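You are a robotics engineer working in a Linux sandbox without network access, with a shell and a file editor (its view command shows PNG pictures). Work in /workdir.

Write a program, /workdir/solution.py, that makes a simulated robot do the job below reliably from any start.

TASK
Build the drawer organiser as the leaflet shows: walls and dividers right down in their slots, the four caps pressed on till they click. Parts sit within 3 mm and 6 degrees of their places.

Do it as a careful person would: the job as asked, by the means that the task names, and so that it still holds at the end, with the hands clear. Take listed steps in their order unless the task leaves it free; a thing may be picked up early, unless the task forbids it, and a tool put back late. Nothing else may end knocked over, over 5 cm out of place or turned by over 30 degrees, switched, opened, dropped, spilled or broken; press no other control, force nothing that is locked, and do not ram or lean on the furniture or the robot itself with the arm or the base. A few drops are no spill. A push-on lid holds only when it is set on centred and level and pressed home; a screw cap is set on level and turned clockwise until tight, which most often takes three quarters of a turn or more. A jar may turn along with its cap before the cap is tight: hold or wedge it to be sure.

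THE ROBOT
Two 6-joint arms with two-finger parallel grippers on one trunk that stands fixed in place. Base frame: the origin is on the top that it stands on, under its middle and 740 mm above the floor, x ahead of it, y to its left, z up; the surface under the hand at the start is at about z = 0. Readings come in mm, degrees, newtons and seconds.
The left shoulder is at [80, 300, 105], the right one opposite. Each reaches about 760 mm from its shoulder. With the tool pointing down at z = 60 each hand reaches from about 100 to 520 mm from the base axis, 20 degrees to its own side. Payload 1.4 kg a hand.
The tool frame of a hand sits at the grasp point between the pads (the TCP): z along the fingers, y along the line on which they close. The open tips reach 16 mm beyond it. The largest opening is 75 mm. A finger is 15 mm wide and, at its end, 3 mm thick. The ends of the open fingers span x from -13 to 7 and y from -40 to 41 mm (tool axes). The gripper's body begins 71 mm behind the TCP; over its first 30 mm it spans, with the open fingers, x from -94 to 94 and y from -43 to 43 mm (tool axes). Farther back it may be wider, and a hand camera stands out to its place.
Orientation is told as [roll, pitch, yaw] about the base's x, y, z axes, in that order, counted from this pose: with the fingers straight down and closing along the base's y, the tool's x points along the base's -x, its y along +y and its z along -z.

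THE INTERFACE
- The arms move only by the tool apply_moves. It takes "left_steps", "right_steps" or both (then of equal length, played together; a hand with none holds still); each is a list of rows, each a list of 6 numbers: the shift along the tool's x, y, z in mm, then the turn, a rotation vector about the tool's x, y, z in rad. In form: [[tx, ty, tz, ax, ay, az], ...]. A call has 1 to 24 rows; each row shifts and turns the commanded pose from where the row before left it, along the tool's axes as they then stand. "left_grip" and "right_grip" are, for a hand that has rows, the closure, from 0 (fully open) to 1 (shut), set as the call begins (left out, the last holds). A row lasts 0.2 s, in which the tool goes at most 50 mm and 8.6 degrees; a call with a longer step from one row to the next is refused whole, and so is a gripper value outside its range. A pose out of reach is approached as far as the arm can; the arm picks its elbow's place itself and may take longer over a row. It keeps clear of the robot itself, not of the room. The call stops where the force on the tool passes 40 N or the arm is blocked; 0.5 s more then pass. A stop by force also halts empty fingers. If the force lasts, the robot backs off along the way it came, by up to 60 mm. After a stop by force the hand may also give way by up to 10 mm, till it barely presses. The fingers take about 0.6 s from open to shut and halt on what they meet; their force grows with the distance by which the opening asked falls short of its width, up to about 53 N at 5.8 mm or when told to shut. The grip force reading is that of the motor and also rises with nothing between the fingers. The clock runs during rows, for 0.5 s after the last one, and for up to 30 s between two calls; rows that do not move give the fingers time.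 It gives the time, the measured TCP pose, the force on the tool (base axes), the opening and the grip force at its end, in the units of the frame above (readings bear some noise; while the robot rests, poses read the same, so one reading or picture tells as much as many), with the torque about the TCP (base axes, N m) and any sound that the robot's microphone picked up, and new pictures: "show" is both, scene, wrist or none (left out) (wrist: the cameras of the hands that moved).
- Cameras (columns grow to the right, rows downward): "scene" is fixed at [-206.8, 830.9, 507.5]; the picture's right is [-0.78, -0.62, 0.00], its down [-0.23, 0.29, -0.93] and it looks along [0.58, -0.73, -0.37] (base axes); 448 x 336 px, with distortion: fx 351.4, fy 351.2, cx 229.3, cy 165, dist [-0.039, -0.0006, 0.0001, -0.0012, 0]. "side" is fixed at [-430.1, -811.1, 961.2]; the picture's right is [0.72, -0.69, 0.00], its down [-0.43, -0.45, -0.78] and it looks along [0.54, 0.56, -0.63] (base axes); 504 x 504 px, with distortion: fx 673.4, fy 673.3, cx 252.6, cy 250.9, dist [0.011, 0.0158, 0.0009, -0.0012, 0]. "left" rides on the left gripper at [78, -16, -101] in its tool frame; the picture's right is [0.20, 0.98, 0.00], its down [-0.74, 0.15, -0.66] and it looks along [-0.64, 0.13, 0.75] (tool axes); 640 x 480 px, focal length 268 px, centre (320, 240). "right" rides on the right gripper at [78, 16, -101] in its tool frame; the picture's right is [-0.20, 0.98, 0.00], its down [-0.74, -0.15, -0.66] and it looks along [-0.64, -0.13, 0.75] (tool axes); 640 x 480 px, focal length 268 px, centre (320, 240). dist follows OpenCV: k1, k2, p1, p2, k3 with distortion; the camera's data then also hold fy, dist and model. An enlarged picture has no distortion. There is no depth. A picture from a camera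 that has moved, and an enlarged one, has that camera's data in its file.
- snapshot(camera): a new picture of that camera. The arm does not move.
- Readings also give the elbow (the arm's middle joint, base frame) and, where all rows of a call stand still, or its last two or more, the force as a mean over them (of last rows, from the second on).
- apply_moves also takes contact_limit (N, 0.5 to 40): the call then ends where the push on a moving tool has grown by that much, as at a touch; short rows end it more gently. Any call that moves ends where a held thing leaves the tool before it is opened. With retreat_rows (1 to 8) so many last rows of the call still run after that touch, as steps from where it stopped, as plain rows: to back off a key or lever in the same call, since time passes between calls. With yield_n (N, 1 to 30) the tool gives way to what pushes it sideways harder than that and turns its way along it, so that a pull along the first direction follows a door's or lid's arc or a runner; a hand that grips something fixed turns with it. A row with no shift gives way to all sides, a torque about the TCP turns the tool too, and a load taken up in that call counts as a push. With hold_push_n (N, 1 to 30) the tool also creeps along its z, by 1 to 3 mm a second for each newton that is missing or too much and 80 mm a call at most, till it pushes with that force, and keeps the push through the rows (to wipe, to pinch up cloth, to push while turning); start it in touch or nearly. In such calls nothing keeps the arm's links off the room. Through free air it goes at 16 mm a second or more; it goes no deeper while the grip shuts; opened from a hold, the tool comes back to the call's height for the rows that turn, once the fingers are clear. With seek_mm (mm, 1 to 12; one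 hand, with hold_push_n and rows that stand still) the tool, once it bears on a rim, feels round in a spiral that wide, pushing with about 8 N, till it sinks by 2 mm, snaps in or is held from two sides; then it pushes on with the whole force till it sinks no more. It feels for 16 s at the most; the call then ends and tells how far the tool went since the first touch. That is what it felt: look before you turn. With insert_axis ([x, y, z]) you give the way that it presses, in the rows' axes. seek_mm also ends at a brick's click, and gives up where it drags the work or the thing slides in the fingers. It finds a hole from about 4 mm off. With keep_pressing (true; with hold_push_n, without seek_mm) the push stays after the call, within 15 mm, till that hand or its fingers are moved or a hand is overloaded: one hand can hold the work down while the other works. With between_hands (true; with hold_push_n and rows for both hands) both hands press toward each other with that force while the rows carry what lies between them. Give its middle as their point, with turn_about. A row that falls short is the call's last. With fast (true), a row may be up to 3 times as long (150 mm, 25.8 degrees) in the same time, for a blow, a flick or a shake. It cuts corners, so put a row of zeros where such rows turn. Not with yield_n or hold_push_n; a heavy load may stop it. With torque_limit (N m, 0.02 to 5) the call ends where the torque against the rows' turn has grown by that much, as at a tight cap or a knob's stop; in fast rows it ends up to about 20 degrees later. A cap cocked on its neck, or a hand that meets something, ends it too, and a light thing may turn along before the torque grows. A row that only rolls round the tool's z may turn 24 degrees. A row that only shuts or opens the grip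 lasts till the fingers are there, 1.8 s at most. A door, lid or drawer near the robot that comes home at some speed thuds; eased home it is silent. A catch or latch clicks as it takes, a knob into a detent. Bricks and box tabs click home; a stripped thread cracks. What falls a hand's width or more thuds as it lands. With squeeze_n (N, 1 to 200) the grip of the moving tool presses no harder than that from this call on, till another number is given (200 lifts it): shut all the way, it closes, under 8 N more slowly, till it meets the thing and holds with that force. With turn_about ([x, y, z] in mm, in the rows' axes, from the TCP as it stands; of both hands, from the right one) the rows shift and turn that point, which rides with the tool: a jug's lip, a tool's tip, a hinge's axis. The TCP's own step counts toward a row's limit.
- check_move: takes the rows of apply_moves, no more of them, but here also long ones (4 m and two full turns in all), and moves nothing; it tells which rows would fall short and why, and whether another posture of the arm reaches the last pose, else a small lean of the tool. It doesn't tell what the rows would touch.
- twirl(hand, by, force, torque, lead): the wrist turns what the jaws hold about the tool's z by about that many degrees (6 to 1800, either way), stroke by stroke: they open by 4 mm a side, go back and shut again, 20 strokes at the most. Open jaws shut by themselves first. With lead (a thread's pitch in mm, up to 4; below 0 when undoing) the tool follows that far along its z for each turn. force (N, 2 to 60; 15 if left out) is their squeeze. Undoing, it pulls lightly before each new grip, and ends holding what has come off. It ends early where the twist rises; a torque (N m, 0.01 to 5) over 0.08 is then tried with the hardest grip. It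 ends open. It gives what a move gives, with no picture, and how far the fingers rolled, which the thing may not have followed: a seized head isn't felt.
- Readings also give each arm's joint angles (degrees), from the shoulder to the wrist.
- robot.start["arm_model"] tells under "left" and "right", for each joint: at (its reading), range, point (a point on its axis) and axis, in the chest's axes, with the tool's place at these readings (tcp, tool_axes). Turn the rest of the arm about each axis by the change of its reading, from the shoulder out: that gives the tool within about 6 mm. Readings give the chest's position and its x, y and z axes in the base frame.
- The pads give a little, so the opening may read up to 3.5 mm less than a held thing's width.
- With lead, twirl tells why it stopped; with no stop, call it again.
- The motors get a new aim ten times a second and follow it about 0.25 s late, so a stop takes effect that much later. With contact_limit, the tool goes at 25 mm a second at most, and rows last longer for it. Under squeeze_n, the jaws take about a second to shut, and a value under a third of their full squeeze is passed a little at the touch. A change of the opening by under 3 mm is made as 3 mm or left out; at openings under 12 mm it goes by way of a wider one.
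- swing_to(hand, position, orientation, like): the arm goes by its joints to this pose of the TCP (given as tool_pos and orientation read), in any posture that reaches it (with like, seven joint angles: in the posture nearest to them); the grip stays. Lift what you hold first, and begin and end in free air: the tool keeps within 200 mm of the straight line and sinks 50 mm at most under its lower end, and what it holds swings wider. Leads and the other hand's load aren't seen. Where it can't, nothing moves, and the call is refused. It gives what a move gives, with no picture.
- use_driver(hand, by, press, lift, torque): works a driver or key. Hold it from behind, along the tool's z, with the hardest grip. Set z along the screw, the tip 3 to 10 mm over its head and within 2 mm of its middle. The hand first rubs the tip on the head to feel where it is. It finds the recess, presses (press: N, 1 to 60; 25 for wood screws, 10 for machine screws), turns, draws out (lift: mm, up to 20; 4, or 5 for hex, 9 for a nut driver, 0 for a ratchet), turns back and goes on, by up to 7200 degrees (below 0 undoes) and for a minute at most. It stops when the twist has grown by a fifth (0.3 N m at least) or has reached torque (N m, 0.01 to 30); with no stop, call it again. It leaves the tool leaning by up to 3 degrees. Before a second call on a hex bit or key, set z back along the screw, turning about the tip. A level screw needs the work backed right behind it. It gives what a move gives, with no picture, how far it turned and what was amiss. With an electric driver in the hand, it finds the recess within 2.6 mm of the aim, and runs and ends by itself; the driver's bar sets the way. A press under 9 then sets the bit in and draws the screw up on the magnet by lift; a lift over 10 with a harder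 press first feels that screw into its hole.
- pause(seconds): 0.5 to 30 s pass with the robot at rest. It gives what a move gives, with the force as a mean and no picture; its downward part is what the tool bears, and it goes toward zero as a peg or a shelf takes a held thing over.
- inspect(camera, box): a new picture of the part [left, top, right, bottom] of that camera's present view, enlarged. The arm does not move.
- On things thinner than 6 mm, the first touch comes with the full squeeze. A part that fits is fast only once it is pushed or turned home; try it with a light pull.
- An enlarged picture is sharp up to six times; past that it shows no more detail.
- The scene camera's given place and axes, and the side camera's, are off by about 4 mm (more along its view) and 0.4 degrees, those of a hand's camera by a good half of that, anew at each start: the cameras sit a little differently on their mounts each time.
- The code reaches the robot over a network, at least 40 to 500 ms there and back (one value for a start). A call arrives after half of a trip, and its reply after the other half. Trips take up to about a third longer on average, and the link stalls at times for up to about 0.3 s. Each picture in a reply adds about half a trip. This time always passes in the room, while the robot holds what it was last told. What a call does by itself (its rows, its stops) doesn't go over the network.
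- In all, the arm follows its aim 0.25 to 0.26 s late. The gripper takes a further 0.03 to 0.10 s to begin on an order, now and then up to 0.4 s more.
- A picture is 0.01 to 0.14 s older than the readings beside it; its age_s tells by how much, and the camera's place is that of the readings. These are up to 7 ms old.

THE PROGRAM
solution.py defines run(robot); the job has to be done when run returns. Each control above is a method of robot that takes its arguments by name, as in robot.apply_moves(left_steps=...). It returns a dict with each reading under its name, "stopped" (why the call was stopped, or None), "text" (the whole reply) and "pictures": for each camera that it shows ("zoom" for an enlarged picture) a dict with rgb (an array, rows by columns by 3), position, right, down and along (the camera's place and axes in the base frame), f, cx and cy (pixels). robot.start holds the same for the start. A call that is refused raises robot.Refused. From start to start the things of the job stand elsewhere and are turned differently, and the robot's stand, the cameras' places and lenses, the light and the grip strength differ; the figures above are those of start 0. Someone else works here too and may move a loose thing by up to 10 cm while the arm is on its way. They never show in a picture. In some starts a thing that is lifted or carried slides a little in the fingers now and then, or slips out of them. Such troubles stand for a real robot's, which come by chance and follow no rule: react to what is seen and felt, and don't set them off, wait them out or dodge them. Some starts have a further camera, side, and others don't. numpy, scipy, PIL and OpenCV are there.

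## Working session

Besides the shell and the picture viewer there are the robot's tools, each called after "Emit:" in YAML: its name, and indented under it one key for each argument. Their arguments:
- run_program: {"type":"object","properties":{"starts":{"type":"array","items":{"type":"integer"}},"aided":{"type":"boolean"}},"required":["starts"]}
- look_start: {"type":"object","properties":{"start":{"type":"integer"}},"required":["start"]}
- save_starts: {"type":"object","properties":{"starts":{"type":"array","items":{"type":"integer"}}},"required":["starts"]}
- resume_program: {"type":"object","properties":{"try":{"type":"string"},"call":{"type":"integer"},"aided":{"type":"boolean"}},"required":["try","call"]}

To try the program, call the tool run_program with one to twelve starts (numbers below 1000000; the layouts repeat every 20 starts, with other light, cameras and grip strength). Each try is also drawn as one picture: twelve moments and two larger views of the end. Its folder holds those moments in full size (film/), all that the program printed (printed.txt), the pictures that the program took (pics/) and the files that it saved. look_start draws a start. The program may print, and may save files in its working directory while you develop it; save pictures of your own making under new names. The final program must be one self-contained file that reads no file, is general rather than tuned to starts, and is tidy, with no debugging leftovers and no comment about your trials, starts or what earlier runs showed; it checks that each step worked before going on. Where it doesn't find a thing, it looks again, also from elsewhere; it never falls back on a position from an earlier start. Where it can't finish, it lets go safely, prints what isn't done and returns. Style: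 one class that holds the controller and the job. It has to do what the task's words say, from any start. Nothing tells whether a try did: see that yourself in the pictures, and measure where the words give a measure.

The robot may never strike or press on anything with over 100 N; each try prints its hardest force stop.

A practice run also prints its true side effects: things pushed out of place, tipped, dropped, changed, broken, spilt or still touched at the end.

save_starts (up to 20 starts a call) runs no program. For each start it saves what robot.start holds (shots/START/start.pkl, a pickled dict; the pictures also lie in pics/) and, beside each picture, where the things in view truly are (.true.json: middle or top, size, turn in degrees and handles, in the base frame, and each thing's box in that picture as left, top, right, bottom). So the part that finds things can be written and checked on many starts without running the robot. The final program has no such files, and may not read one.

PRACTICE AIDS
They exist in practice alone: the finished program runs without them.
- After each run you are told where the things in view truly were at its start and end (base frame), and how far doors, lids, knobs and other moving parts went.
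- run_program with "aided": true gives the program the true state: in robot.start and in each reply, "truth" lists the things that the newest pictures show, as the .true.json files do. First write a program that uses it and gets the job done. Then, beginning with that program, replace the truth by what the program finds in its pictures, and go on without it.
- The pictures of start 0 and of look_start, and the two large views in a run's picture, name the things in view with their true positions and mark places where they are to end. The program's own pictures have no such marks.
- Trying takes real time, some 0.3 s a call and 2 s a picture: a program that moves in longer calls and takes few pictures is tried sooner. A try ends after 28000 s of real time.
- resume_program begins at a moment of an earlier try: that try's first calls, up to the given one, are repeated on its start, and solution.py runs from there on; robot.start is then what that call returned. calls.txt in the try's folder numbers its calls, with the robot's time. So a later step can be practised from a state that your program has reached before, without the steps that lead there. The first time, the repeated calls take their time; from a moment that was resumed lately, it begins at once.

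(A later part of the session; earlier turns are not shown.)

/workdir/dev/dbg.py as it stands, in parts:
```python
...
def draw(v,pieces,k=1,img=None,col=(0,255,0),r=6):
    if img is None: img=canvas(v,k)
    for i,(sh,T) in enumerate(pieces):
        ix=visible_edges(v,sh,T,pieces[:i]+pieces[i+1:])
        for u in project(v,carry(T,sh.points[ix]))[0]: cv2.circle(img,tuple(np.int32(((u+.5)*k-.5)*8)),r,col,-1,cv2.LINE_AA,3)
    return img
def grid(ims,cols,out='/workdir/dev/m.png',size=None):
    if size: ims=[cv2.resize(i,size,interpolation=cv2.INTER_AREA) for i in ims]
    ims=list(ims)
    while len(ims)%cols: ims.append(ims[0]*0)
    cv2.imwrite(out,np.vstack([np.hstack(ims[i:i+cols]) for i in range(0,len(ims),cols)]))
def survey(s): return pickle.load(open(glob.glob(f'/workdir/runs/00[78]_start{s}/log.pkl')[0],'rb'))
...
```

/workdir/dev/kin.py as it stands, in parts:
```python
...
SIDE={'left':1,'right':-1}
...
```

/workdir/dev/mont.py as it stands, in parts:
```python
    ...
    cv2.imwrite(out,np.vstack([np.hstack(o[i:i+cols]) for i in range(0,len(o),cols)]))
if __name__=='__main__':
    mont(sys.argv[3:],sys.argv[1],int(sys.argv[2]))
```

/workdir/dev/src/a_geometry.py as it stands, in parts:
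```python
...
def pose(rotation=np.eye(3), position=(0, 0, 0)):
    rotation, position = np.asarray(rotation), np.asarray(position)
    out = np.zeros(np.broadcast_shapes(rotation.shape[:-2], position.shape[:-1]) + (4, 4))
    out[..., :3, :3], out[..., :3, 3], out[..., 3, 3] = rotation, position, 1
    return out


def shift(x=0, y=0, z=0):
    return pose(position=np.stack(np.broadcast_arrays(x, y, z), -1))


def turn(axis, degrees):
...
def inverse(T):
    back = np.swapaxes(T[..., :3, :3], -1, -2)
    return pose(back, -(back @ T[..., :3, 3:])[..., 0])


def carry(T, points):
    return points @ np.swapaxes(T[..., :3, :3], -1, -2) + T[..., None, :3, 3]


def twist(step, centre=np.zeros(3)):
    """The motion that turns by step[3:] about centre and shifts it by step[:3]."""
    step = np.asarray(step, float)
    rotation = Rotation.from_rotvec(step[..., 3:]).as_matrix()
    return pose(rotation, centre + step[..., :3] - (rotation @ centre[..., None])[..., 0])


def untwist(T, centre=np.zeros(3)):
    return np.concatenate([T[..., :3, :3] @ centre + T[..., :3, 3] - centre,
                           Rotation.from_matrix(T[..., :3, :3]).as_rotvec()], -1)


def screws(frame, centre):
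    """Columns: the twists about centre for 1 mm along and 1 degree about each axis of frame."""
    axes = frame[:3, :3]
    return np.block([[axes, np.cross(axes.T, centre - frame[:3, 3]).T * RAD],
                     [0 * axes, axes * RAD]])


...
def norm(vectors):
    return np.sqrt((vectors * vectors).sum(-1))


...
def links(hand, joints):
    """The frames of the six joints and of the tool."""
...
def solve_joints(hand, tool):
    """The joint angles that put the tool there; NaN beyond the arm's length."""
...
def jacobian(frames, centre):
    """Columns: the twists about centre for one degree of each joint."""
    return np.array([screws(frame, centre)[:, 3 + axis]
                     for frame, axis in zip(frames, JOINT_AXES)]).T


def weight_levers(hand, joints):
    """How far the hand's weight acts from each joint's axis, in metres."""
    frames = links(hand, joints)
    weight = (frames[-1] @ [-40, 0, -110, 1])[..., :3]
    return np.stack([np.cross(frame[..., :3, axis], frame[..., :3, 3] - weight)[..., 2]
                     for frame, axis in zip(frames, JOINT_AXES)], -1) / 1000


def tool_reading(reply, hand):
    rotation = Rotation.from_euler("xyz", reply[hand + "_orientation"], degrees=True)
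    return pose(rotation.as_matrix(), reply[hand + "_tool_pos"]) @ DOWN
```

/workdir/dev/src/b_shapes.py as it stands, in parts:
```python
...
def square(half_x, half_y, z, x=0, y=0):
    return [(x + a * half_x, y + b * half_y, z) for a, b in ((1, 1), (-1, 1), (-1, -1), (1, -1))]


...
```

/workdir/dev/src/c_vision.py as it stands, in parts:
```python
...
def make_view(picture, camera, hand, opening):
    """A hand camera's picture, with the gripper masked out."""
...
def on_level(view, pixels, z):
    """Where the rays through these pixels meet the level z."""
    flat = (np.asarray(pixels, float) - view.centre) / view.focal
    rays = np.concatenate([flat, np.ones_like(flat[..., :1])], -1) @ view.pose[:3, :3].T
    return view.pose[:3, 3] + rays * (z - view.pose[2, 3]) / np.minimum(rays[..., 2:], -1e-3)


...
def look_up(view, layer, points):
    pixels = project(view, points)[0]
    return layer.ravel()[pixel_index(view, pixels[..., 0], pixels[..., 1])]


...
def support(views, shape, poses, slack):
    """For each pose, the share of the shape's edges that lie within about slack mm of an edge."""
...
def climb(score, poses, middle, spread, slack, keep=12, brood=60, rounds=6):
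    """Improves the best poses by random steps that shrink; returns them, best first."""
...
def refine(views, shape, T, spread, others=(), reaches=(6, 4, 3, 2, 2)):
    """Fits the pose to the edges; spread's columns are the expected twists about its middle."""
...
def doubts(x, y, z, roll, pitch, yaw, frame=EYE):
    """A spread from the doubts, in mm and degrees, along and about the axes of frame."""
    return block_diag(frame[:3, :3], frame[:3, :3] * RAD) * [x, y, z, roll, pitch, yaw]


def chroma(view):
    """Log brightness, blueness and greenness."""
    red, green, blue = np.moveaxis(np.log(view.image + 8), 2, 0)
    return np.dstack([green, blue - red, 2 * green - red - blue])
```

View /workdir/dev/m.png

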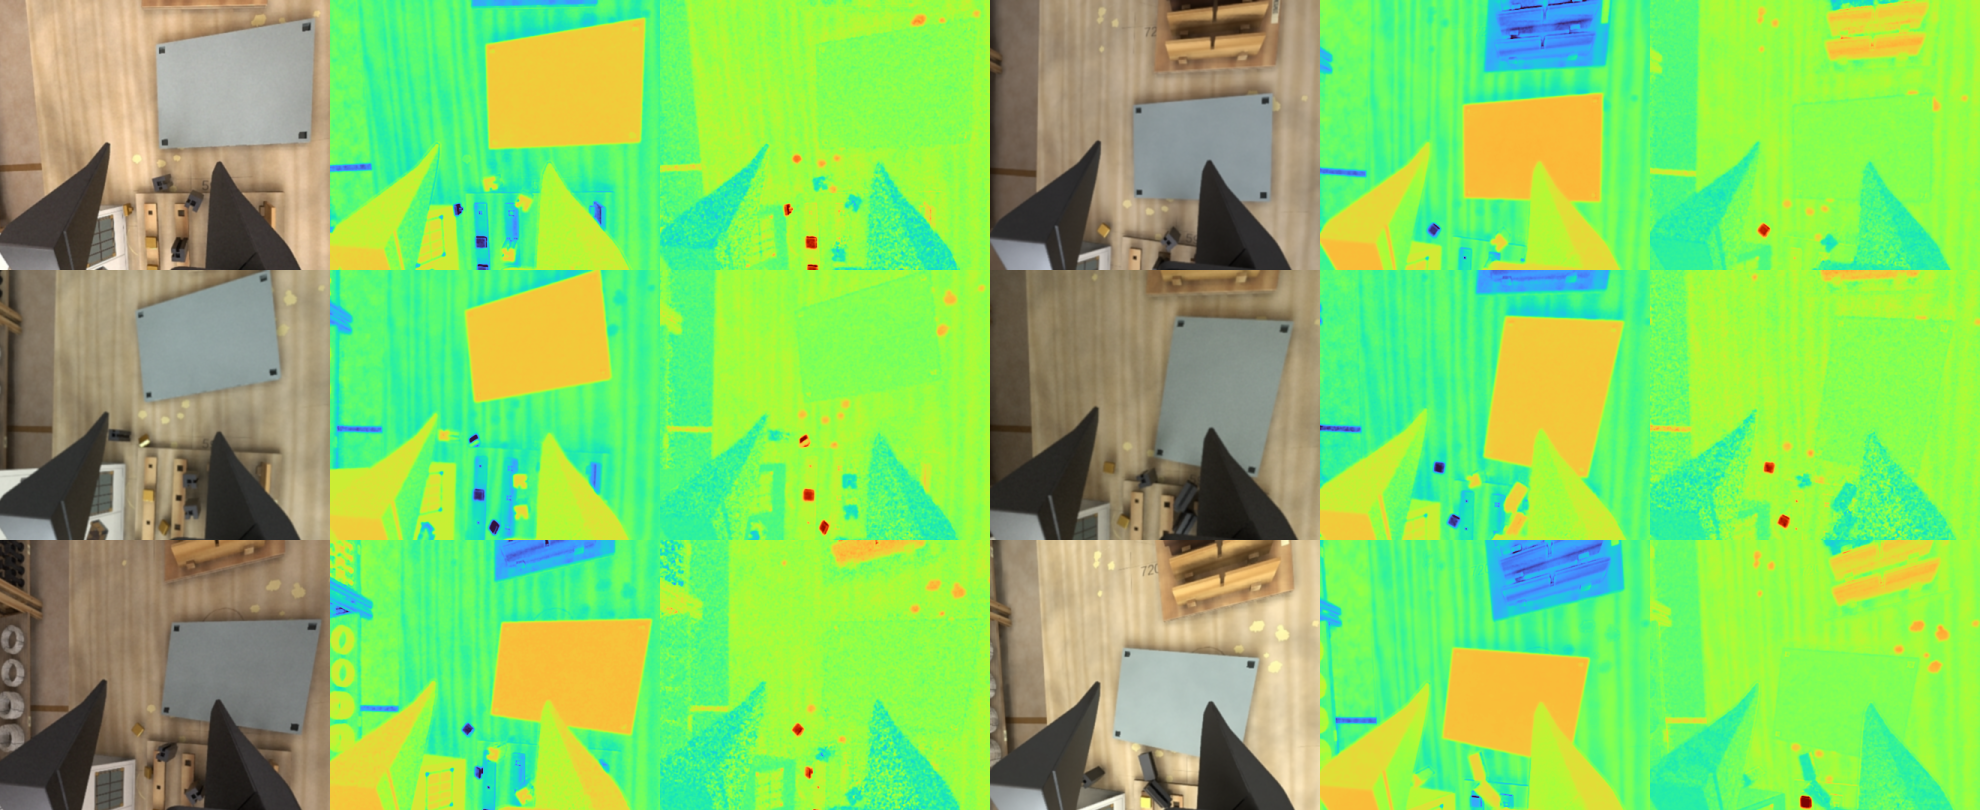

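```bash
cd /workdir/dev; cat >> src/c_vision.py <<'E'

def cover(views, layers, points, poses):
    """For each pose, the mean of the views' layers where the points fall."""
    points = carry(np.float32(poses), np.float32(points))
    return np.mean([look_up(view, layer, points).mean(-1) for view, layer in zip(views, layers)], 0)


def soften(view, mask, blur):
    """The mask as a smooth layer that is undecided where the view shows nothing."""
    return cv2.GaussianBlur(np.float32(np.where(view.free, mask, .5)), (0, 0), blur)

E
cat > src/e_state.py <<'E'

class Builder:
    """Keeps track of the arms and the parts, and does the job."""

    def __init__(self, robot):
        self.robot = robot
        self.random = np.random.default_rng(0)
        self.arms = {}
        for index, hand in enumerate(SIDE):
            reading = tool_reading(robot.start, hand)
            self.arms[hand] = Record(command=reading, joints=solve_joints(hand, reading), play=np.zeros(6),
                                     opening=robot.start[hand + "_grip_width"], tint=None, part=None,
                                     slots=np.arange(36) + 36 * index)
        # The filter's state: both arms' calibrations, then the bottom's x, y and yaw.
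        self.state = np.zeros(75)
        self.doubt = np.diag(np.r_[ARM_DOUBT, ARM_DOUBT, 0, 0, 0] ** 2)
        self.built = []
        self.assembly = SHAPES["bottom"]

    # -----------------------------------------------------------------------------------------
    # Where the hands truly are

    def joint_errors(self, hand, joints):
        arm = self.arms[hand]
        state = self.state[arm.slots]
        return (state[OFFSET] + state[SAG] * weight_levers(hand, joints) + state[PLAY] * arm.play
                + state[LOCAL])

    def foot(self, hand):
        state = self.state[self.arms[hand].slots][FOOT]
        return twist(state * [1, 1, 1, RAD, RAD, RAD], np.array([60, 300 * SIDE[hand], 0]))

    def frames(self, hand, joints=None):
        joints = self.arms[hand].joints if joints is None else joints
        foot = self.foot(hand)
        return [foot @ frame for frame in links(hand, joints + self.joint_errors(hand, joints))]

    def tool(self, hand, joints=None):
        return self.frames(hand, joints)[-1]

    def mount(self, hand):
        return CAMERA[hand] @ twist(self.state[self.arms[hand].slots][MOUNT] * [1, 1, 1, RAD, RAD, RAD])

    def joints_for(self, hand, tool):
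        """The joint readings at which the tool truly has this pose."""
        joints = solve_joints(hand, inverse(self.foot(hand)) @ tool)
        return joints - self.joint_errors(hand, joints)

    def bottom(self):
        x, y, yaw = self.state[-3:]
        return shift(x, y) @ turn("z", yaw)

    def note_joints(self, hand, joints):
        """Follows the backlash, and lets the local part of the calibration fade with travel."""
        arm = self.arms[hand]
        travel, arm.joints = joints - arm.joints, joints
        arm.play = np.clip(arm.play + travel / .1, -1, 1)
        slots, fade = arm.slots[LOCAL], np.exp(-np.abs(travel) / 8)
        self.state[slots] *= fade
        self.doubt[slots] *= fade[:, None]
        self.doubt[:, slots] *= fade
        self.doubt[slots, slots] += (1 - fade ** 2) * ARM_DOUBT[LOCAL] ** 2

    def unsettle(self, distance, degrees):
        """Allows for the bottom having been moved."""
        self.doubt[-3:, -3:] += np.diag([distance, distance, degrees]) ** 2

    def sensitivity(self, hand):
        """How the bottom seems to twist about its middle, seen from this hand, per unit of state."""
        arm, frames = self.arms[hand], self.frames(hand)
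        middle = carry(self.bottom(), self.assembly.middle[None])[0]
        joints = jacobian(frames, middle)
        out = np.zeros((6, len(self.state)))
        out[:, arm.slots] = -np.hstack([
            joints, joints * weight_levers(hand, arm.joints), joints * arm.play, joints,
            screws(frames[-1] @ self.mount(hand), middle), screws(shift(60, 300 * SIDE[hand]), middle)])
        out[:, -3:] = screws(self.bottom(), middle)[:, [0, 1, 5]]
        return out, middle

    def calibrate(self, views):
        """Updates the filter from views of the assembly, all taken where one hand now stands."""
        hand = views[0].hand
        slope, middle = self.sensitivity(hand)
        floor = doubts(.1, .1, .1, .02, .02, .02) ** 2
        spread = np.linalg.cholesky(slope @ self.doubt @ slope.T + floor)
        start, size = self.bottom(), norm(norm(spread[:3])) + 150 * norm(norm(spread[3:]))
        if size > 4:
            trials = twist(self.random.normal(size=(3000, 6)) @ spread.T, middle) @ start
            start = climb(lambda poses, slack: support(views, self.assembly, poses, slack),
                          trials, self.assembly.middle, spread / 2, size / 5, brood=100, rounds=8)[0][0]
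        others = self.in_hand(hand)
        fit = refine(views, self.assembly, start, spread, others)
        if fit.count < 25 or fit.quality < .4:
            return fit, False
        seen = inverse(views[0].pose) @ fit.pose
        weight = np.linalg.solve(np.eye(6) + fit.information @ floor, fit.information)
        before = self.state.copy()
        for _ in range(3):
            slope, middle = self.sensitivity(hand)
            miss = untwist(self.tool(hand) @ self.mount(hand) @ seen @ inverse(self.bottom()), middle)
            gain = self.doubt @ slope.T @ np.linalg.solve(
                np.eye(6) + weight @ slope @ self.doubt @ slope.T, weight)
            self.state = before + gain @ (miss + slope @ (self.state - before))
        self.doubt = self.doubt - gain @ slope @ self.doubt
        self.doubt = (self.doubt + self.doubt.T) / 2
        for view in views:
            view.pose = self.tool(hand) @ self.mount(hand)
        return fit, True

    def in_hand(self, hand):
        part = self.arms[hand].part
        return [(part.shape, self.tool(hand) @ part.hold)] if part else []

    def spot_bottom(self, view):
        """A rough pose of the bottom from its colour, or None."""
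        colours = chroma(view)
        ground = on_level(view, np.dstack(np.meshgrid(range(640), range(480))), 12)
        area = (view.free > 0) & (np.abs(ground[..., :2] - [380, -50]) < [280, 380]).all(-1)
        wood = np.percentile(colours[area], 40, axis=0)
        mask = np.uint8(area & (colours[..., 1] > wood[1] + .36) & (colours[..., 0] > wood[0] - .6))
        count, labels, stats, _ = cv2.connectedComponentsWithStats(
            cv2.morphologyEx(mask, cv2.MORPH_OPEN, np.ones((9, 9))))
        if count < 2 or stats[1:, 4].max() < 6000:
            return None
        mask = labels == 1 + stats[1:, 4].argmax()
        layer = soften(view, mask, 4)
        rim = SHAPES["bottom"].points[:240:3] * [1, 1, 0] + [0, 0, 12]
        x, y = (ground[mask][:, :2].mean(0) + self.random.normal(size=(3000, 2)) * 40).T
        poses, scores = climb(
            lambda poses, _: cover([view], [layer], rim * [.9, .87, 1], poses)
            - cover([view], [layer], rim * [1.1, 1.13, 1], poses),
            shift(x, y) @ turn("z", self.random.uniform(-90, 90, 3000)),
            np.zeros(3), doubts(15, 15, 0, 0, 0, 6), 0)
        return poses[0] if scores[0] > .45 else None

    def place_bottom(self, T):
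        self.state[-3:] = T[0, 3], T[1, 3], np.degrees(np.arctan2(T[1, 0], T[0, 0]))
E
cat > off.py <<'E'
from dbg import *
def replay(s,verbose=False):
    log,pics=survey(s); st=pickle.load(open(f'/workdir/shots/{s%20}/start.pkl','rb'))
    b=Builder(Record(start=st)); found=False; out=[]; n=0
    for p in pics:
        h=p['cam']
        for name,k,r in log[n:p['n']]:
            for hh in SIDE:
                if hh+'_tool_pos' in r: b.note_joints(hh,solve_joints(hh,tool_reading(r,hh)))
        n=p['n']; v=make_view(p['pic'],b.tool(h)@b.mount(h),h,75); v.joints=b.arms[h].joints; v.play=b.arms[h].play; v.truth=p['read']['truth']; out.append(v)
        if v.focal>270: continue
        if not found:
            if len(out)<2: continue
            T=b.spot_bottom(v)
            if T is None: print('no plate'); continue
            b.place_bottom(T); found=True
            sl,mid=b.sensitivity(h); M=np.eye(75); M[-3:,:-3]=-np.linalg.pinv(sl[[0,1,5]][:,-3:])@sl[[0,1,5]][:,:-3]; b.doubt=M@b.doubt@M.T; b.unsettle(5,2)
        T0=v.pose; t=time.time(); fit,ok=b.calibrate([v]); v.fit=fit; v.plate=b.bottom()
        d=untwist(v.pose@inverse(T0),T0[:3,3]); d[3:]/=RAD; v.d=d
        if verbose: print(h,ok,'q %.2f n %d strain %.1f t %.1f'%(fit.quality,fit.count,fit.strain,time.time()-t),d,b.state[-3:])
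    return b,out,st
if __name__=='__main__':
    import sys
    for s in map(int,sys.argv[1:]):
        b,out,st=replay(s,len(sys.argv)<4); tr=survey(s)[1][2]['read']['truth']; tr=[t for t in tr if 'bottom' in t['name']][0]
        print(s,b.state[-3:],tr['centre'][:2],tr['yaw'],' '.join('%.2f'%v.fit.quality for v in out if hasattr(v,'fit')),'|',' '.join('%.1f'%norm(v.d[:3]) for v in out if hasattr(v,'fit')))
        pickle.dump(b.state,open(f'/tmp/st{s}.pkl','wb'))
E
export OMP_NUM_THREADS=1 OPENBLAS_NUM_THREADS=1; python3 off.py 20 21; python3 -c "
from dbg import *
p=survey(20)[1][2];print({k:v for k,v in p['pic'].items() if k!='rgb'}); print(p['read']['left_tool_pos'],p['read']['left_orientation'])"
```

```text
no plate
left True q 0.97 n 282 strain 0.1 t 0.2 [  2.43   0.62 -13.06   3.52   2.71   1.24] [306.59 -66.4    4.54]
left True q 0.91 n 285 strain 1.5 t 0.2 [ 5.5  14.36  4.33  0.28  2.46 -5.54] [296.32 -63.17  -0.5 ]
left True q 0.92 n 293 strain 0.2 t 0.2 [-6.98 -9.63 -2.16  1.32  0.14 -1.35] [285.81 -67.98  -1.51]
left True q 0.95 n 87 strain 0.1 t 0.2 [-4.63  6.45 -1.12 -0.33  0.22  0.51] [285.83 -60.8   -0.84]
right True q 0.95 n 406 strain 0.3 t 0.2 [-8.72  7.53 -3.72  1.65  3.34  1.61] [291.23 -59.84  -0.26]
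right True q 0.95 n 296 strain 0.3 t 0.2 [ 1.74 -0.99 -1.75 -0.27  0.03 -0.16] [290.31 -60.68  -0.2 ]
right True q 0.93 n 235 strain 1.2 t 0.0 [1.13 0.22 0.05 0.07 0.05 0.11] [290.42 -60.99  -0.15]
right True q 0.91 n 329 strain 1.8 t 0.2 [-0.17  1.73  0.19  0.16 -0.03 -0.05] [290.47 -61.1   -0.16]
right True q 0.95 n 254 strain 0.6 t 0.2 [ 0.46  1.34 -0.96 -0.2   0.23  0.23] [290.08 -61.16  -0.19]
right True q 0.90 n 153 strain 1.5 t 0.0 [ 0.13 -0.01 -0.1   0.11  0.07  0.06] [289.92 -61.52  -0.21]
20 [289.92 -61.52  -0.21] [310.0, -68.0] -1.0 0.97 0.91 0.92 0.95 0.95 0.95 0.93 0.91 0.95 0.90 | 13.3 16.0 12.1 8.0 12.1 2.7 1.2 1.8 1.7 0.2
left True q 0.93 n 305 strain 0.9 t 0.2 [1.21 0.4  1.3  0.03 1.97 0.81] [347.99  21.88   2.65]
left True q 0.94 n 216 strain 0.7 t 0.2 [-3.04 -2.15 -1.78  0.02  0.07  0.03] [344.2   18.38   2.58]
left True q 0.85 n 266 strain 0.3 t 0.2 [-0.28 -0.5  -0.02  0.14 -0.16  0.2 ] [346.03  18.4    2.91]
left True q 0.92 n 262 strain 0.8 t 0.2 [-1.77 -3.07 -0.69  0.26  0.15 -0.22] [344.71  17.98   2.88]
left True q 0.49 n 173 strain 0.8 t 0.0 [ 0.56  0.05 -0.08  0.07  0.1  -0.13] [344.48  17.69   2.74]
right True q 0.91 n 342 strain 0.8 t 0.2 [-3.33 -3.5   6.57  1.91 -0.19 -0.42] [349.17  21.49   3.53]
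right True q 0.90 n 312 strain 0.2 t 0.2 [-2.11  0.55 -1.98 -0.19  0.38 -0.55] [347.84  23.81   3.3 ]
right True q 0.93 n 228 strain 1.3 t 0.0 [ 0.68  0.83 -0.04  0.2   0.11  0.1 ] [348.71  24.73   3.47]
right True q 0.90 n 370 strain 0.5 t 0.2 [ 1.08 -0.44 -0.53  0.68  0.03  0.06] [348.67  24.77   3.46]
right True q 0.87 n 310 strain 0.8 t 0.2 [-0.59  1.22  0.06  0.22 -0.04  0.01] [348.87  24.9    3.48]
right True q 0.89 n 151 strain 0.4 t 0.0 [ 0.18  0.09 -0.02  0.02  0.04  0.04] [348.87  24.86   3.48]
21 [348.87  24.86   3.48] [351.0, 23.0] -177.0 0.93 0.94 0.85 0.92 0.49 0.91 0.90 0.93 0.90 0.87 0.89 | 1.8 4.1 0.6 3.6 0.6 8.1 2.9 1.1 1.3 1.4 0.2
{'position': array([334. ,  60.1, 423.7]), 'right': array([-0.96, -0.03, -0.28]), 'down': array([-0.05,  1.  ,  0.05]), 'along': array([ 0.27,  0.06, -0.96]), 'f': 268.0, 'cx': 320.0, 'cy': 240.0, 'age_s': 0.047}
[369.1, 62.4, 300.5] [-27.3, 31.9, 66.7]
```

```bash
cd /workdir/dev; export OMP_NUM_THREADS=1 OPENBLAS_NUM_THREADS=1; cat > t.py <<'E'
from off import *
b,out,st=replay(20)
print(b.state[:36].reshape(6,6)); print(b.state[36:72].reshape(6,6))
vs=[v for v in out if v.focal<270]
grid([draw(v,[(b.assembly,getattr(v,'plate',b.bottom()))],r=10) for v in vs[:6]],3,size=(560,420))
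v=vs[1]; c=chroma(v); print(c[100,400],c[100,200])
ground = on_level(v, np.dstack(np.meshgrid(range(640), range(480))), 12)
area = (v.free > 0) & (np.abs(ground[..., :2] - [380, -50]) < [280, 380]).all(-1)
print(np.percentile(c[area], [20,40,60], axis=0))
print(np.round(survey(20)[1][2]['pic']['right'],6).tolist())
E
python3 t.py
```

```text
no plate
[[ 1.09  0.27  0.88  5.42 -1.   -5.05]
 [ 0.    0.19  0.17  0.05  0.27 -0.  ]
 [-0.03  0.02 -0.01  0.   -0.    0.07]
 [-0.   -0.    0.    0.   -0.   -0.  ]
 [ 0.1  -0.85 -2.95 -0.23 -0.15 -0.09]
 [ 0.79 -2.12 -4.69  0.1  -0.77  0.  ]]
[[-0.35  0.5   0.57  3.75  2.41  1.21]
 [ 0.    0.13  0.12 -0.1   0.63 -0.  ]
 [-0.04  0.01 -0.01 -0.02 -0.   -0.07]
 [ 0.01 -0.   -0.   -0.02  0.06  0.02]
 [ 0.46  0.43 -0.67 -0.29 -0.01 -0.06]
 [-0.32  2.66 -1.9  -0.52 -0.87 -0.  ]]
[ 5.27 -0.01  0.05] [ 5.27 -0.37  0.08]
[[ 5.08 -0.41  0.04]
 [ 5.17 -0.38  0.05]
 [ 5.23 -0.34  0.07]]
[-0.9609, -0.0315, -0.275]
```

View /workdir/dev/m.png

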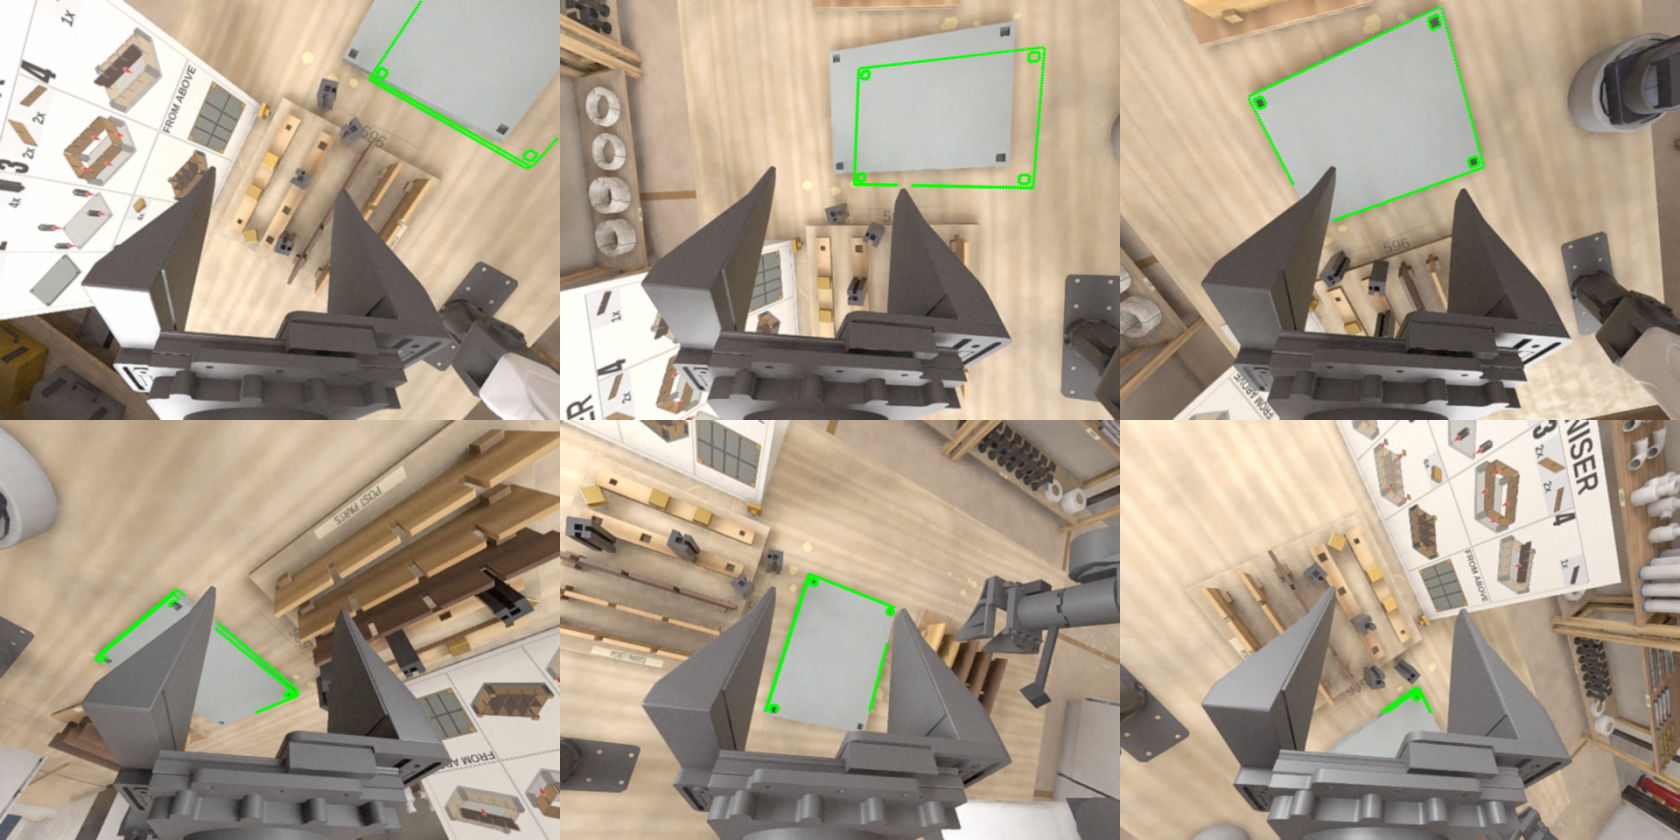

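```bash
cd /workdir/dev; export OMP_NUM_THREADS=1 OPENBLAS_NUM_THREADS=1; python3 - <<'E'
s=open('src/e_state.py').read()
s=s.replace("mask = np.uint8(area & (colours[..., 1] > wood[1] + .36) & (colours[..., 0] > wood[0] - .6))","colours -= wood\n        mask = np.uint8(area & (colours[..., 1] > .25) & (np.abs(colours[..., 0] + .15) < .4))")
open('src/e_state.py','w').write(s)
E
(python3 off.py $(seq 20 29) > /tmp/a.txt &  python3 off.py $(seq 30 39) > /tmp/b.txt; wait); cat /tmp/a.txt /tmp/b.txt
```

```text
20 [289.53 -61.94  -0.09] [310.0, -68.0] -1.0 0.96 0.97 0.91 0.93 0.95 0.95 0.95 0.93 0.93 0.95 0.90 | 13.1 15.8 3.3 2.3 2.1 11.4 2.7 0.5 2.3 1.5 0.2
21 [348.86  24.83   3.47] [351.0, 23.0] -177.0 0.93 0.94 0.85 0.92 0.49 0.91 0.89 0.93 0.90 0.88 0.89 | 1.8 3.9 0.4 3.2 0.6 8.1 3.4 1.4 1.8 1.6 0.2
22 [360.95  78.35 -89.38] [325.0, 47.0] 91.0 0.89 0.31 0.60 0.21 0.10 0.92 0.29 0.24 0.88 0.22 0.37 | 16.1 0.0 12.9 0.0 0.0 42.4 0.0 0.0 37.2 0.0 0.0
23 [363.22  22.88 -86.61] [360.0, -50.0] -90.0 0.94 0.09 0.11 0.14 0.18 0.43 0.38 0.16 0.21 0.27 0.66 | 32.0 0.0 0.0 0.0 0.0 35.2 0.0 0.0 0.0 0.0 10.4
24 [ 360.14 -160.07   -1.95] [371.0, -158.0] -1.0 0.77 0.97 0.79 0.79 0.83 0.97 0.96 0.63 0.95 0.98 0.93 | 3.9 1.6 1.3 0.8 2.3 9.1 6.9 0.6 1.4 1.4 0.0
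25 [393.17  24.15   4.77] [393.0, 20.0] -176.0 0.92 0.91 0.85 0.88 0.78 0.95 0.92 0.94 0.91 0.89 0.91 | 9.4 7.8 3.8 1.5 1.3 7.4 3.5 2.0 1.4 1.2 0.1
26 [ 356.55 -166.96    2.9 ] [355.0, -167.0] 3.0 0.70 0.91 0.75 0.61 0.65 0.91 0.86 0.56 0.91 0.93 0.87 | 5.5 6.2 1.2 1.5 1.1 8.5 2.1 0.3 0.6 2.0 0.1
27 [343.56  89.35 -86.98] [440.0, 56.0] 89.0 0.93 0.23 0.25 0.17 0.35 0.98 0.95 0.51 0.46 0.26 0.08 | 27.7 0.0 0.0 0.0 0.0 33.7 46.5 10.4 3.9 0.0 0.0
28 [ 375.61 -149.34    8.73] [374.0, -148.0] -172.0 0.77 0.94 0.62 0.73 0.70 0.93 0.90 0.56 0.90 0.93 0.87 | 3.9 9.7 1.4 3.0 1.4 5.7 1.1 0.2 1.8 1.6 0.1
29 [226.94  78.73  71.89] [325.0, -61.0] -92.0 0.95 0.09 0.32 0.23 0.34 0.11 0.20 0.18 0.26 0.23 0.16 | 52.5 0.0 0.0 0.0 0.0 0.0 0.0 0.0 0.0 0.0 0.0
30 [ 331.22 -111.17    9.96] [334.0, -109.0] -169.0 0.85 0.97 0.76 0.81 0.28 0.89 0.88 0.71 0.89 0.86 0.61 | 2.5 8.8 2.1 0.8 0.0 9.6 3.6 0.3 4.8 0.6 0.2
31 [251.2  112.8   68.03] [322.0, -5.0] 83.0 0.92 0.04 0.26 0.15 0.22 0.09 0.19 0.20 0.21 0.21 0.14 | 58.2 0.0 0.0 0.0 0.0 0.0 0.0 0.0 0.0 0.0 0.0
32 [267.67 -23.79   7.14] [281.0, -25.0] -173.0 0.95 0.95 0.86 0.83 0.91 0.88 0.95 0.96 0.93 0.94 0.96 | 6.4 3.3 0.9 1.6 0.7 12.2 1.5 1.1 1.4 0.8 0.4
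33 [396.84  13.49   8.44] [400.0, 18.0] 10.0 0.94 0.96 0.89 0.94 0.91 0.92 0.91 0.93 0.90 0.87 0.89 | 4.5 4.4 3.4 2.5 1.8 19.0 4.4 1.0 2.6 0.4 0.4
34 [ 431.7  -169.99    1.56] [427.0, -179.0] 0.0 0.87 0.95 0.94 0.81 0.84 0.94 0.90 0.80 0.93 0.96 0.92 | 5.9 4.9 2.1 3.0 1.8 13.6 2.2 1.2 6.2 1.6 0.3
35 [337.89 -23.3   -6.5 ] [326.0, -23.0] 174.0 0.96 0.97 0.89 0.94 0.90 0.82 0.96 0.97 0.92 0.93 0.90 | 5.3 2.8 3.3 3.2 1.3 8.0 1.7 1.2 4.2 0.7 0.2
36 [387.89 -30.24  85.94] [339.0, -3.0] -84.0 0.97 0.21 0.15 0.12 0.26 0.77 0.53 0.16 0.32 0.46 0.35 | 54.0 0.0 0.0 0.0 0.0 31.5 15.5 0.0 0.0 5.1 0.0
37 [429.56  49.17  -3.92] [437.0, 53.0] 177.0 0.95 0.97 0.93 0.95 0.90 0.93 0.93 0.94 0.94 0.88 0.93 | 0.9 4.5 0.6 2.7 1.3 2.7 7.5 2.2 1.7 0.9 0.1
38 [442.3  -24.57   1.51] [443.0, -26.0] -179.0 0.95 0.83 0.95 0.90 0.91 0.94 0.91 0.91 0.89 0.89 0.91 | 0.8 3.2 1.2 4.7 0.9 8.6 1.2 1.5 6.1 1.1 0.2
39 [402.6   56.49  -8.9 ] [403.0, 51.0] 170.0 0.95 0.95 0.93 0.94 0.52 0.97 0.95 0.95 0.91 0.92 0.91 | 7.4 7.0 3.6 0.4 0.8 11.1 3.4 1.3 3.1 1.0 0.2
```

```bash
cd /workdir/dev; export OMP_NUM_THREADS=1 OPENBLAS_NUM_THREADS=1; cat > t.py <<'E'
from off import *
ims=[]
for s in (27,29):
    b,out,st=replay(s)
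    print(b.state[:36].reshape(6,6)[[0,4,5]].ravel())
    vs=[v for v in out if v.focal<270]; print([t for t in vs[1].truth if 'bottom' in t['name']])
    ims+=[draw(v,[(b.assembly,getattr(v,'plate',b.bottom()))],r=10) for v in vs[1:4]]
grid(ims,3,size=(560,420))
E
python3 t.py
```

```text
[ 5.1   0.28 -0.22  0.18  2.3  -0.49 -1.06  1.16 -0.92 -0.08  0.01  0.09  7.55  8.58  4.94 -1.69  1.96  0.  ]
[{'name': 'organiser bottom', 'centre': [440.0, 56.0, 6.0], 'size': [270.0, 200.0, 12.0], 'yaw': 89.0, 'tilt': 0, 'foot_top_z': [0.0, 12.0]}]
[-5.86  0.45  0.67  6.25 -3.21 -6.47 -0.07  0.   -1.68 -0.03  0.07  0.12  1.38 -1.29 -0.35  1.04  0.32 -0.  ]
[{'name': 'organiser bottom', 'centre': [325.0, -61.0, 6.0], 'size': [270.0, 200.0, 12.0], 'yaw': -92.0, 'tilt': 0, 'foot_top_z': [0.0, 12.0]}]
```

View /workdir/dev/m.png

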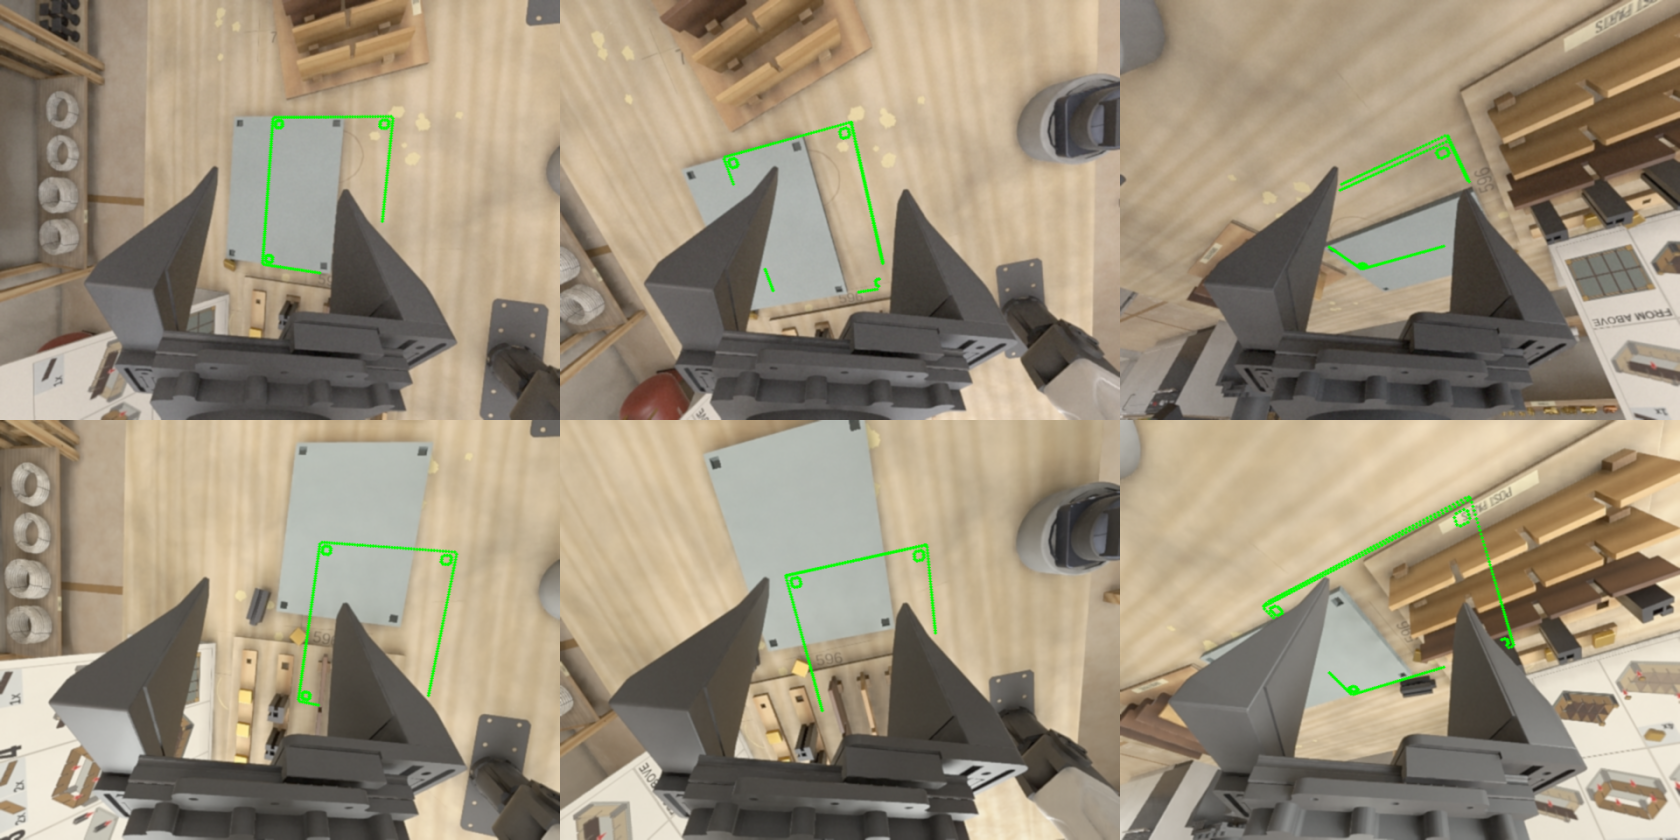

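```bash
cd /workdir/dev; export OMP_NUM_THREADS=1 OPENBLAS_NUM_THREADS=1; python3 - <<'E'
s=open('src/e_state.py').read()
s=s.replace("out[:, -3:] = screws(self.bottom(), middle)[:, [0, 1, 5]]","out[:, -3:] = screws(shift(*self.state[-3:-1]), middle)[:, [0, 1, 5]]")
open('src/e_state.py','w').write(s)
s=open('off.py').read()
s=s.replace("        n=p['n']; v=","        c=p['pic']; b.note_joints(h,solve_joints(h,pose(Rotation.from_matrix(np.array([c['right'],c['down'],c['along']]).T).as_matrix(),c['position'])@inverse(CAMERA[h])))\n        n=p['n']; v=")
open('off.py','w').write(s)
E
(python3 off.py $(seq 20 29) > /tmp/a.txt &  python3 off.py $(seq 30 39) > /tmp/b.txt; wait); cat /tmp/a.txt /tmp/b.txt | cut -c1-120
cat > t.py <<'E'
from dbg import *
for h in SIDE:
  A=[]
  for s in range(20,30):
    log,pics=survey(s)
    for p in pics:
        if p['cam']==h:
            c=p['pic']; d=untwist(inverse(CAMERA[h])@inverse(tool_reading(p['read'],h))@pose(Rotation.from_matrix(np.array([c['right'],c['down'],c['along']]).T).as_matrix(),c['position'])); d[3:]/=RAD; A.append(d)
  print(np.mean(A,0).round(3).tolist(),np.std(A,0).round(3).tolist())
E
python3 t.py
```

```text
20 [290.59 -62.03  -0.12] [310.0, -68.0] -1.0 0.96 0.97 0.91 0.92 0.95 0.95 0.95 0.94 0.92 0.95 0.89 | 12.3 12.1 2.5 3.1
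21 [348.37  24.44   3.56] [351.0, 23.0] -177.0 0.93 0.94 0.85 0.91 0.49 0.91 0.90 0.93 0.90 0.89 0.90 | 2.1 4.7 1.3 3.4 
22 [322.85  45.44 -89.05] [325.0, 47.0] 91.0 0.89 0.93 0.88 0.89 0.90 0.94 0.88 0.86 0.94 0.84 0.93 | 3.0 4.4 6.1 3.4 1.
23 [355.96 -49.26  89.99] [360.0, -50.0] -90.0 0.94 0.96 0.84 0.89 0.79 0.97 0.96 0.95 0.84 0.95 0.92 | 10.5 6.9 5.9 1.1
24 [ 359.4  -160.54   -2.08] [371.0, -158.0] -1.0 0.77 0.97 0.78 0.79 0.75 0.97 0.96 0.63 0.94 0.98 0.91 | 4.1 1.0 2.1 1
25 [393.08  24.23   4.86] [393.0, 20.0] -176.0 0.93 0.91 0.86 0.88 0.77 0.96 0.93 0.95 0.90 0.89 0.91 | 7.7 10.4 4.9 2.3
26 [ 357.17 -168.76    2.64] [355.0, -167.0] 3.0 0.69 0.91 0.75 0.62 0.65 0.91 0.88 0.57 0.91 0.93 0.86 | 4.9 6.1 1.1 1.
27 [429.41  52.17 -91.53] [440.0, 56.0] 89.0 0.93 0.97 0.91 0.92 0.86 0.98 0.96 0.97 0.97 0.95 0.96 | 1.8 1.2 4.9 4.7 1.
28 [ 375.3  -148.52    8.8 ] [374.0, -148.0] -172.0 0.77 0.94 0.62 0.73 0.71 0.93 0.90 0.56 0.90 0.93 0.86 | 4.4 9.3 1.6
29 [319.64 -56.55  89.06] [325.0, -61.0] -92.0 0.95 0.97 0.87 0.89 0.89 0.95 0.92 0.94 0.89 0.93 0.89 | 16.0 4.5 5.0 0.3
30 [ 330.64 -112.34   10.1 ] [334.0, -109.0] -169.0 0.85 0.96 0.76 0.79 0.34 0.89 0.89 0.69 0.89 0.86 0.61 | 2.9 7.1 3.1
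31 [313.32   1.4   83.76] [322.0, -5.0] 83.0 0.92 0.91 0.74 0.89 0.71 0.84 0.94 0.96 0.92 0.92 0.92 | 14.7 5.9 3.5 2.8 1
32 [268.45 -24.15   7.12] [281.0, -25.0] -173.0 0.95 0.95 0.86 0.83 0.91 0.89 0.95 0.96 0.93 0.94 0.96 | 6.0 2.0 1.3 1.7
33 [396.    11.96   8.44] [400.0, 18.0] 10.0 0.94 0.96 0.89 0.94 0.91 0.92 0.91 0.93 0.91 0.87 0.89 | 2.8 4.5 2.9 2.5 0.
34 [ 431.2  -168.44    1.67] [427.0, -179.0] 0.0 0.88 0.95 0.93 0.81 0.87 0.94 0.90 0.79 0.93 0.96 0.92 | 5.6 1.9 1.5 1.
35 [338.3  -24.59  -6.59] [326.0, -23.0] 174.0 0.96 0.97 0.89 0.95 0.90 0.82 0.96 0.97 0.92 0.93 0.90 | 6.8 5.3 2.1 2.6 
36 [346.1   -7.34  95.02] [339.0, -3.0] -84.0 0.97 0.97 0.88 0.96 0.89 0.77 0.94 0.95 0.91 0.93 0.89 | 6.5 4.7 0.9 2.0 1
37 [429.8   49.82  -3.87] [437.0, 53.0] 177.0 0.95 0.97 0.94 0.95 0.93 0.93 0.93 0.94 0.94 0.87 0.93 | 1.7 4.2 1.0 3.9 1
38 [441.45 -23.1    1.56] [443.0, -26.0] -179.0 0.95 0.82 0.95 0.90 0.92 0.94 0.91 0.93 0.89 0.89 0.91 | 0.7 4.4 1.5 3.4
39 [401.06  56.27  -8.68] [403.0, 51.0] 170.0 0.95 0.95 0.93 0.93 0.53 0.97 0.95 0.95 0.91 0.91 0.91 | 7.4 7.5 3.0 1.5 0
[-0.174, -0.468, 0.485, -0.002, 0.012, -0.007] [0.555, 0.493, 0.272, 0.083, 0.064, 0.057]
[0.138, -0.317, -0.322, -0.017, -0.003, -0.003] [0.37, 0.353, 0.243, 0.071, 0.066, 0.051]
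```

```bash
cd /workdir/dev; export OMP_NUM_THREADS=1 OPENBLAS_NUM_THREADS=1; cat > t.py <<'E'
from dbg import *
def run(s,mode):
    log,pics=pickle.load(open(f'/workdir/runs/005_start{s}/log.pkl','rb')); st=pickle.load(open(f'/workdir/shots/{s%20}/start.pkl','rb'))
    b=Builder(Record(start=st)); n=0; E=[]; found=False; cnt={'left':0,'right':0}; X=[]
    for p in pics:
        h=p['cam']
        if h not in SIDE: continue
        c=p['pic']; qa=solve_joints(h,tool_reading(p['read'],h)); qb=solve_joints(h,pose(Rotation.from_matrix(np.array([c['right'],c['down'],c['along']]).T).as_matrix(),c['position'])@inverse(CAMERA[h]))
        X.append(np.r_[qa-qb,np.array(p['read'][h+'_joint angles'])])
        b.note_joints(h,qa*(1-mode)+qb*mode); v=make_view(c,b.tool(h)@b.mount(h),h,p['read'][h+'_grip_width'])
        if not found:
            T=b.spot_bottom(v)
            if T is None: continue
            b.place_bottom(T); found=True
            sl,mid=b.sensitivity(h); M=np.eye(75); M[-3:,:-3]=-np.linalg.pinv(sl[[0,1,5]][:,-3:])@sl[[0,1,5]][:,:-3]; b.doubt=M@b.doubt@M.T; b.unsettle(5,2)
        T0=inverse(b.bottom())@b.tool(h); fit,ok=b.calibrate([v]); d=untwist(inverse(b.bottom())@b.tool(h)@inverse(T0),T0[:3,3]); d[3:]/=RAD
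        cnt[h]+=1
        if ok and cnt[h]>8: E.append(d)
    X=np.array(X); print(s,mode,len(E),np.sqrt(np.mean(np.square(E),0)),X[:,:6].std(0))
    if mode==.5: print(b.state[:72].reshape(12,6)[[1,2,4,7,8,10]])
for s in (3,7):
    for m in (0,.5,1): run(s,m)
E
python3 t.py
```

```text
3 0 36 [0.2  0.19 0.2  0.06 0.04 0.03] [0.07 0.09 0.19 0.1  0.05 0.09]
3 0.5 36 [0.2  0.19 0.17 0.05 0.04 0.03] [0.07 0.09 0.19 0.1  0.05 0.09]
[[ 0.    0.53  0.14  0.66  2.12  0.  ]
 [-0.1  -0.   -0.01 -0.   -0.02 -0.02]
 [-1.97  1.56 -2.85  0.01 -0.02  0.15]
 [ 0.    0.44  0.04  1.22  1.09  0.  ]
 [-0.11  0.    0.   -0.02 -0.02 -0.01]
 [-1.08  2.12  2.    0.1  -0.08  0.01]]
3 1 36 [0.21 0.22 0.17 0.06 0.05 0.03] [0.07 0.09 0.19 0.1  0.05 0.09]
7 0 36 [0.27 0.32 0.27 0.07 0.07 0.06] [0.11 0.07 0.15 0.17 0.06 0.13]
7 0.5 36 [0.24 0.26 0.25 0.06 0.07 0.05] [0.11 0.07 0.15 0.17 0.06 0.13]
[[ 0.    0.48  0.04  1.59  1.86  0.  ]
 [-0.1  -0.01 -0.01 -0.01 -0.02 -0.02]
 [-1.24  0.13  6.19  0.06 -0.04  0.05]
 [ 0.    0.61  0.29  0.59  2.65 -0.  ]
 [-0.12 -0.02 -0.01 -0.01 -0.01 -0.01]
 [ 1.34 -0.52 -1.52  0.29  0.11 -0.06]]
7 1 36 [0.21 0.21 0.25 0.06 0.07 0.05] [0.11 0.07 0.15 0.17 0.06 0.13]
```

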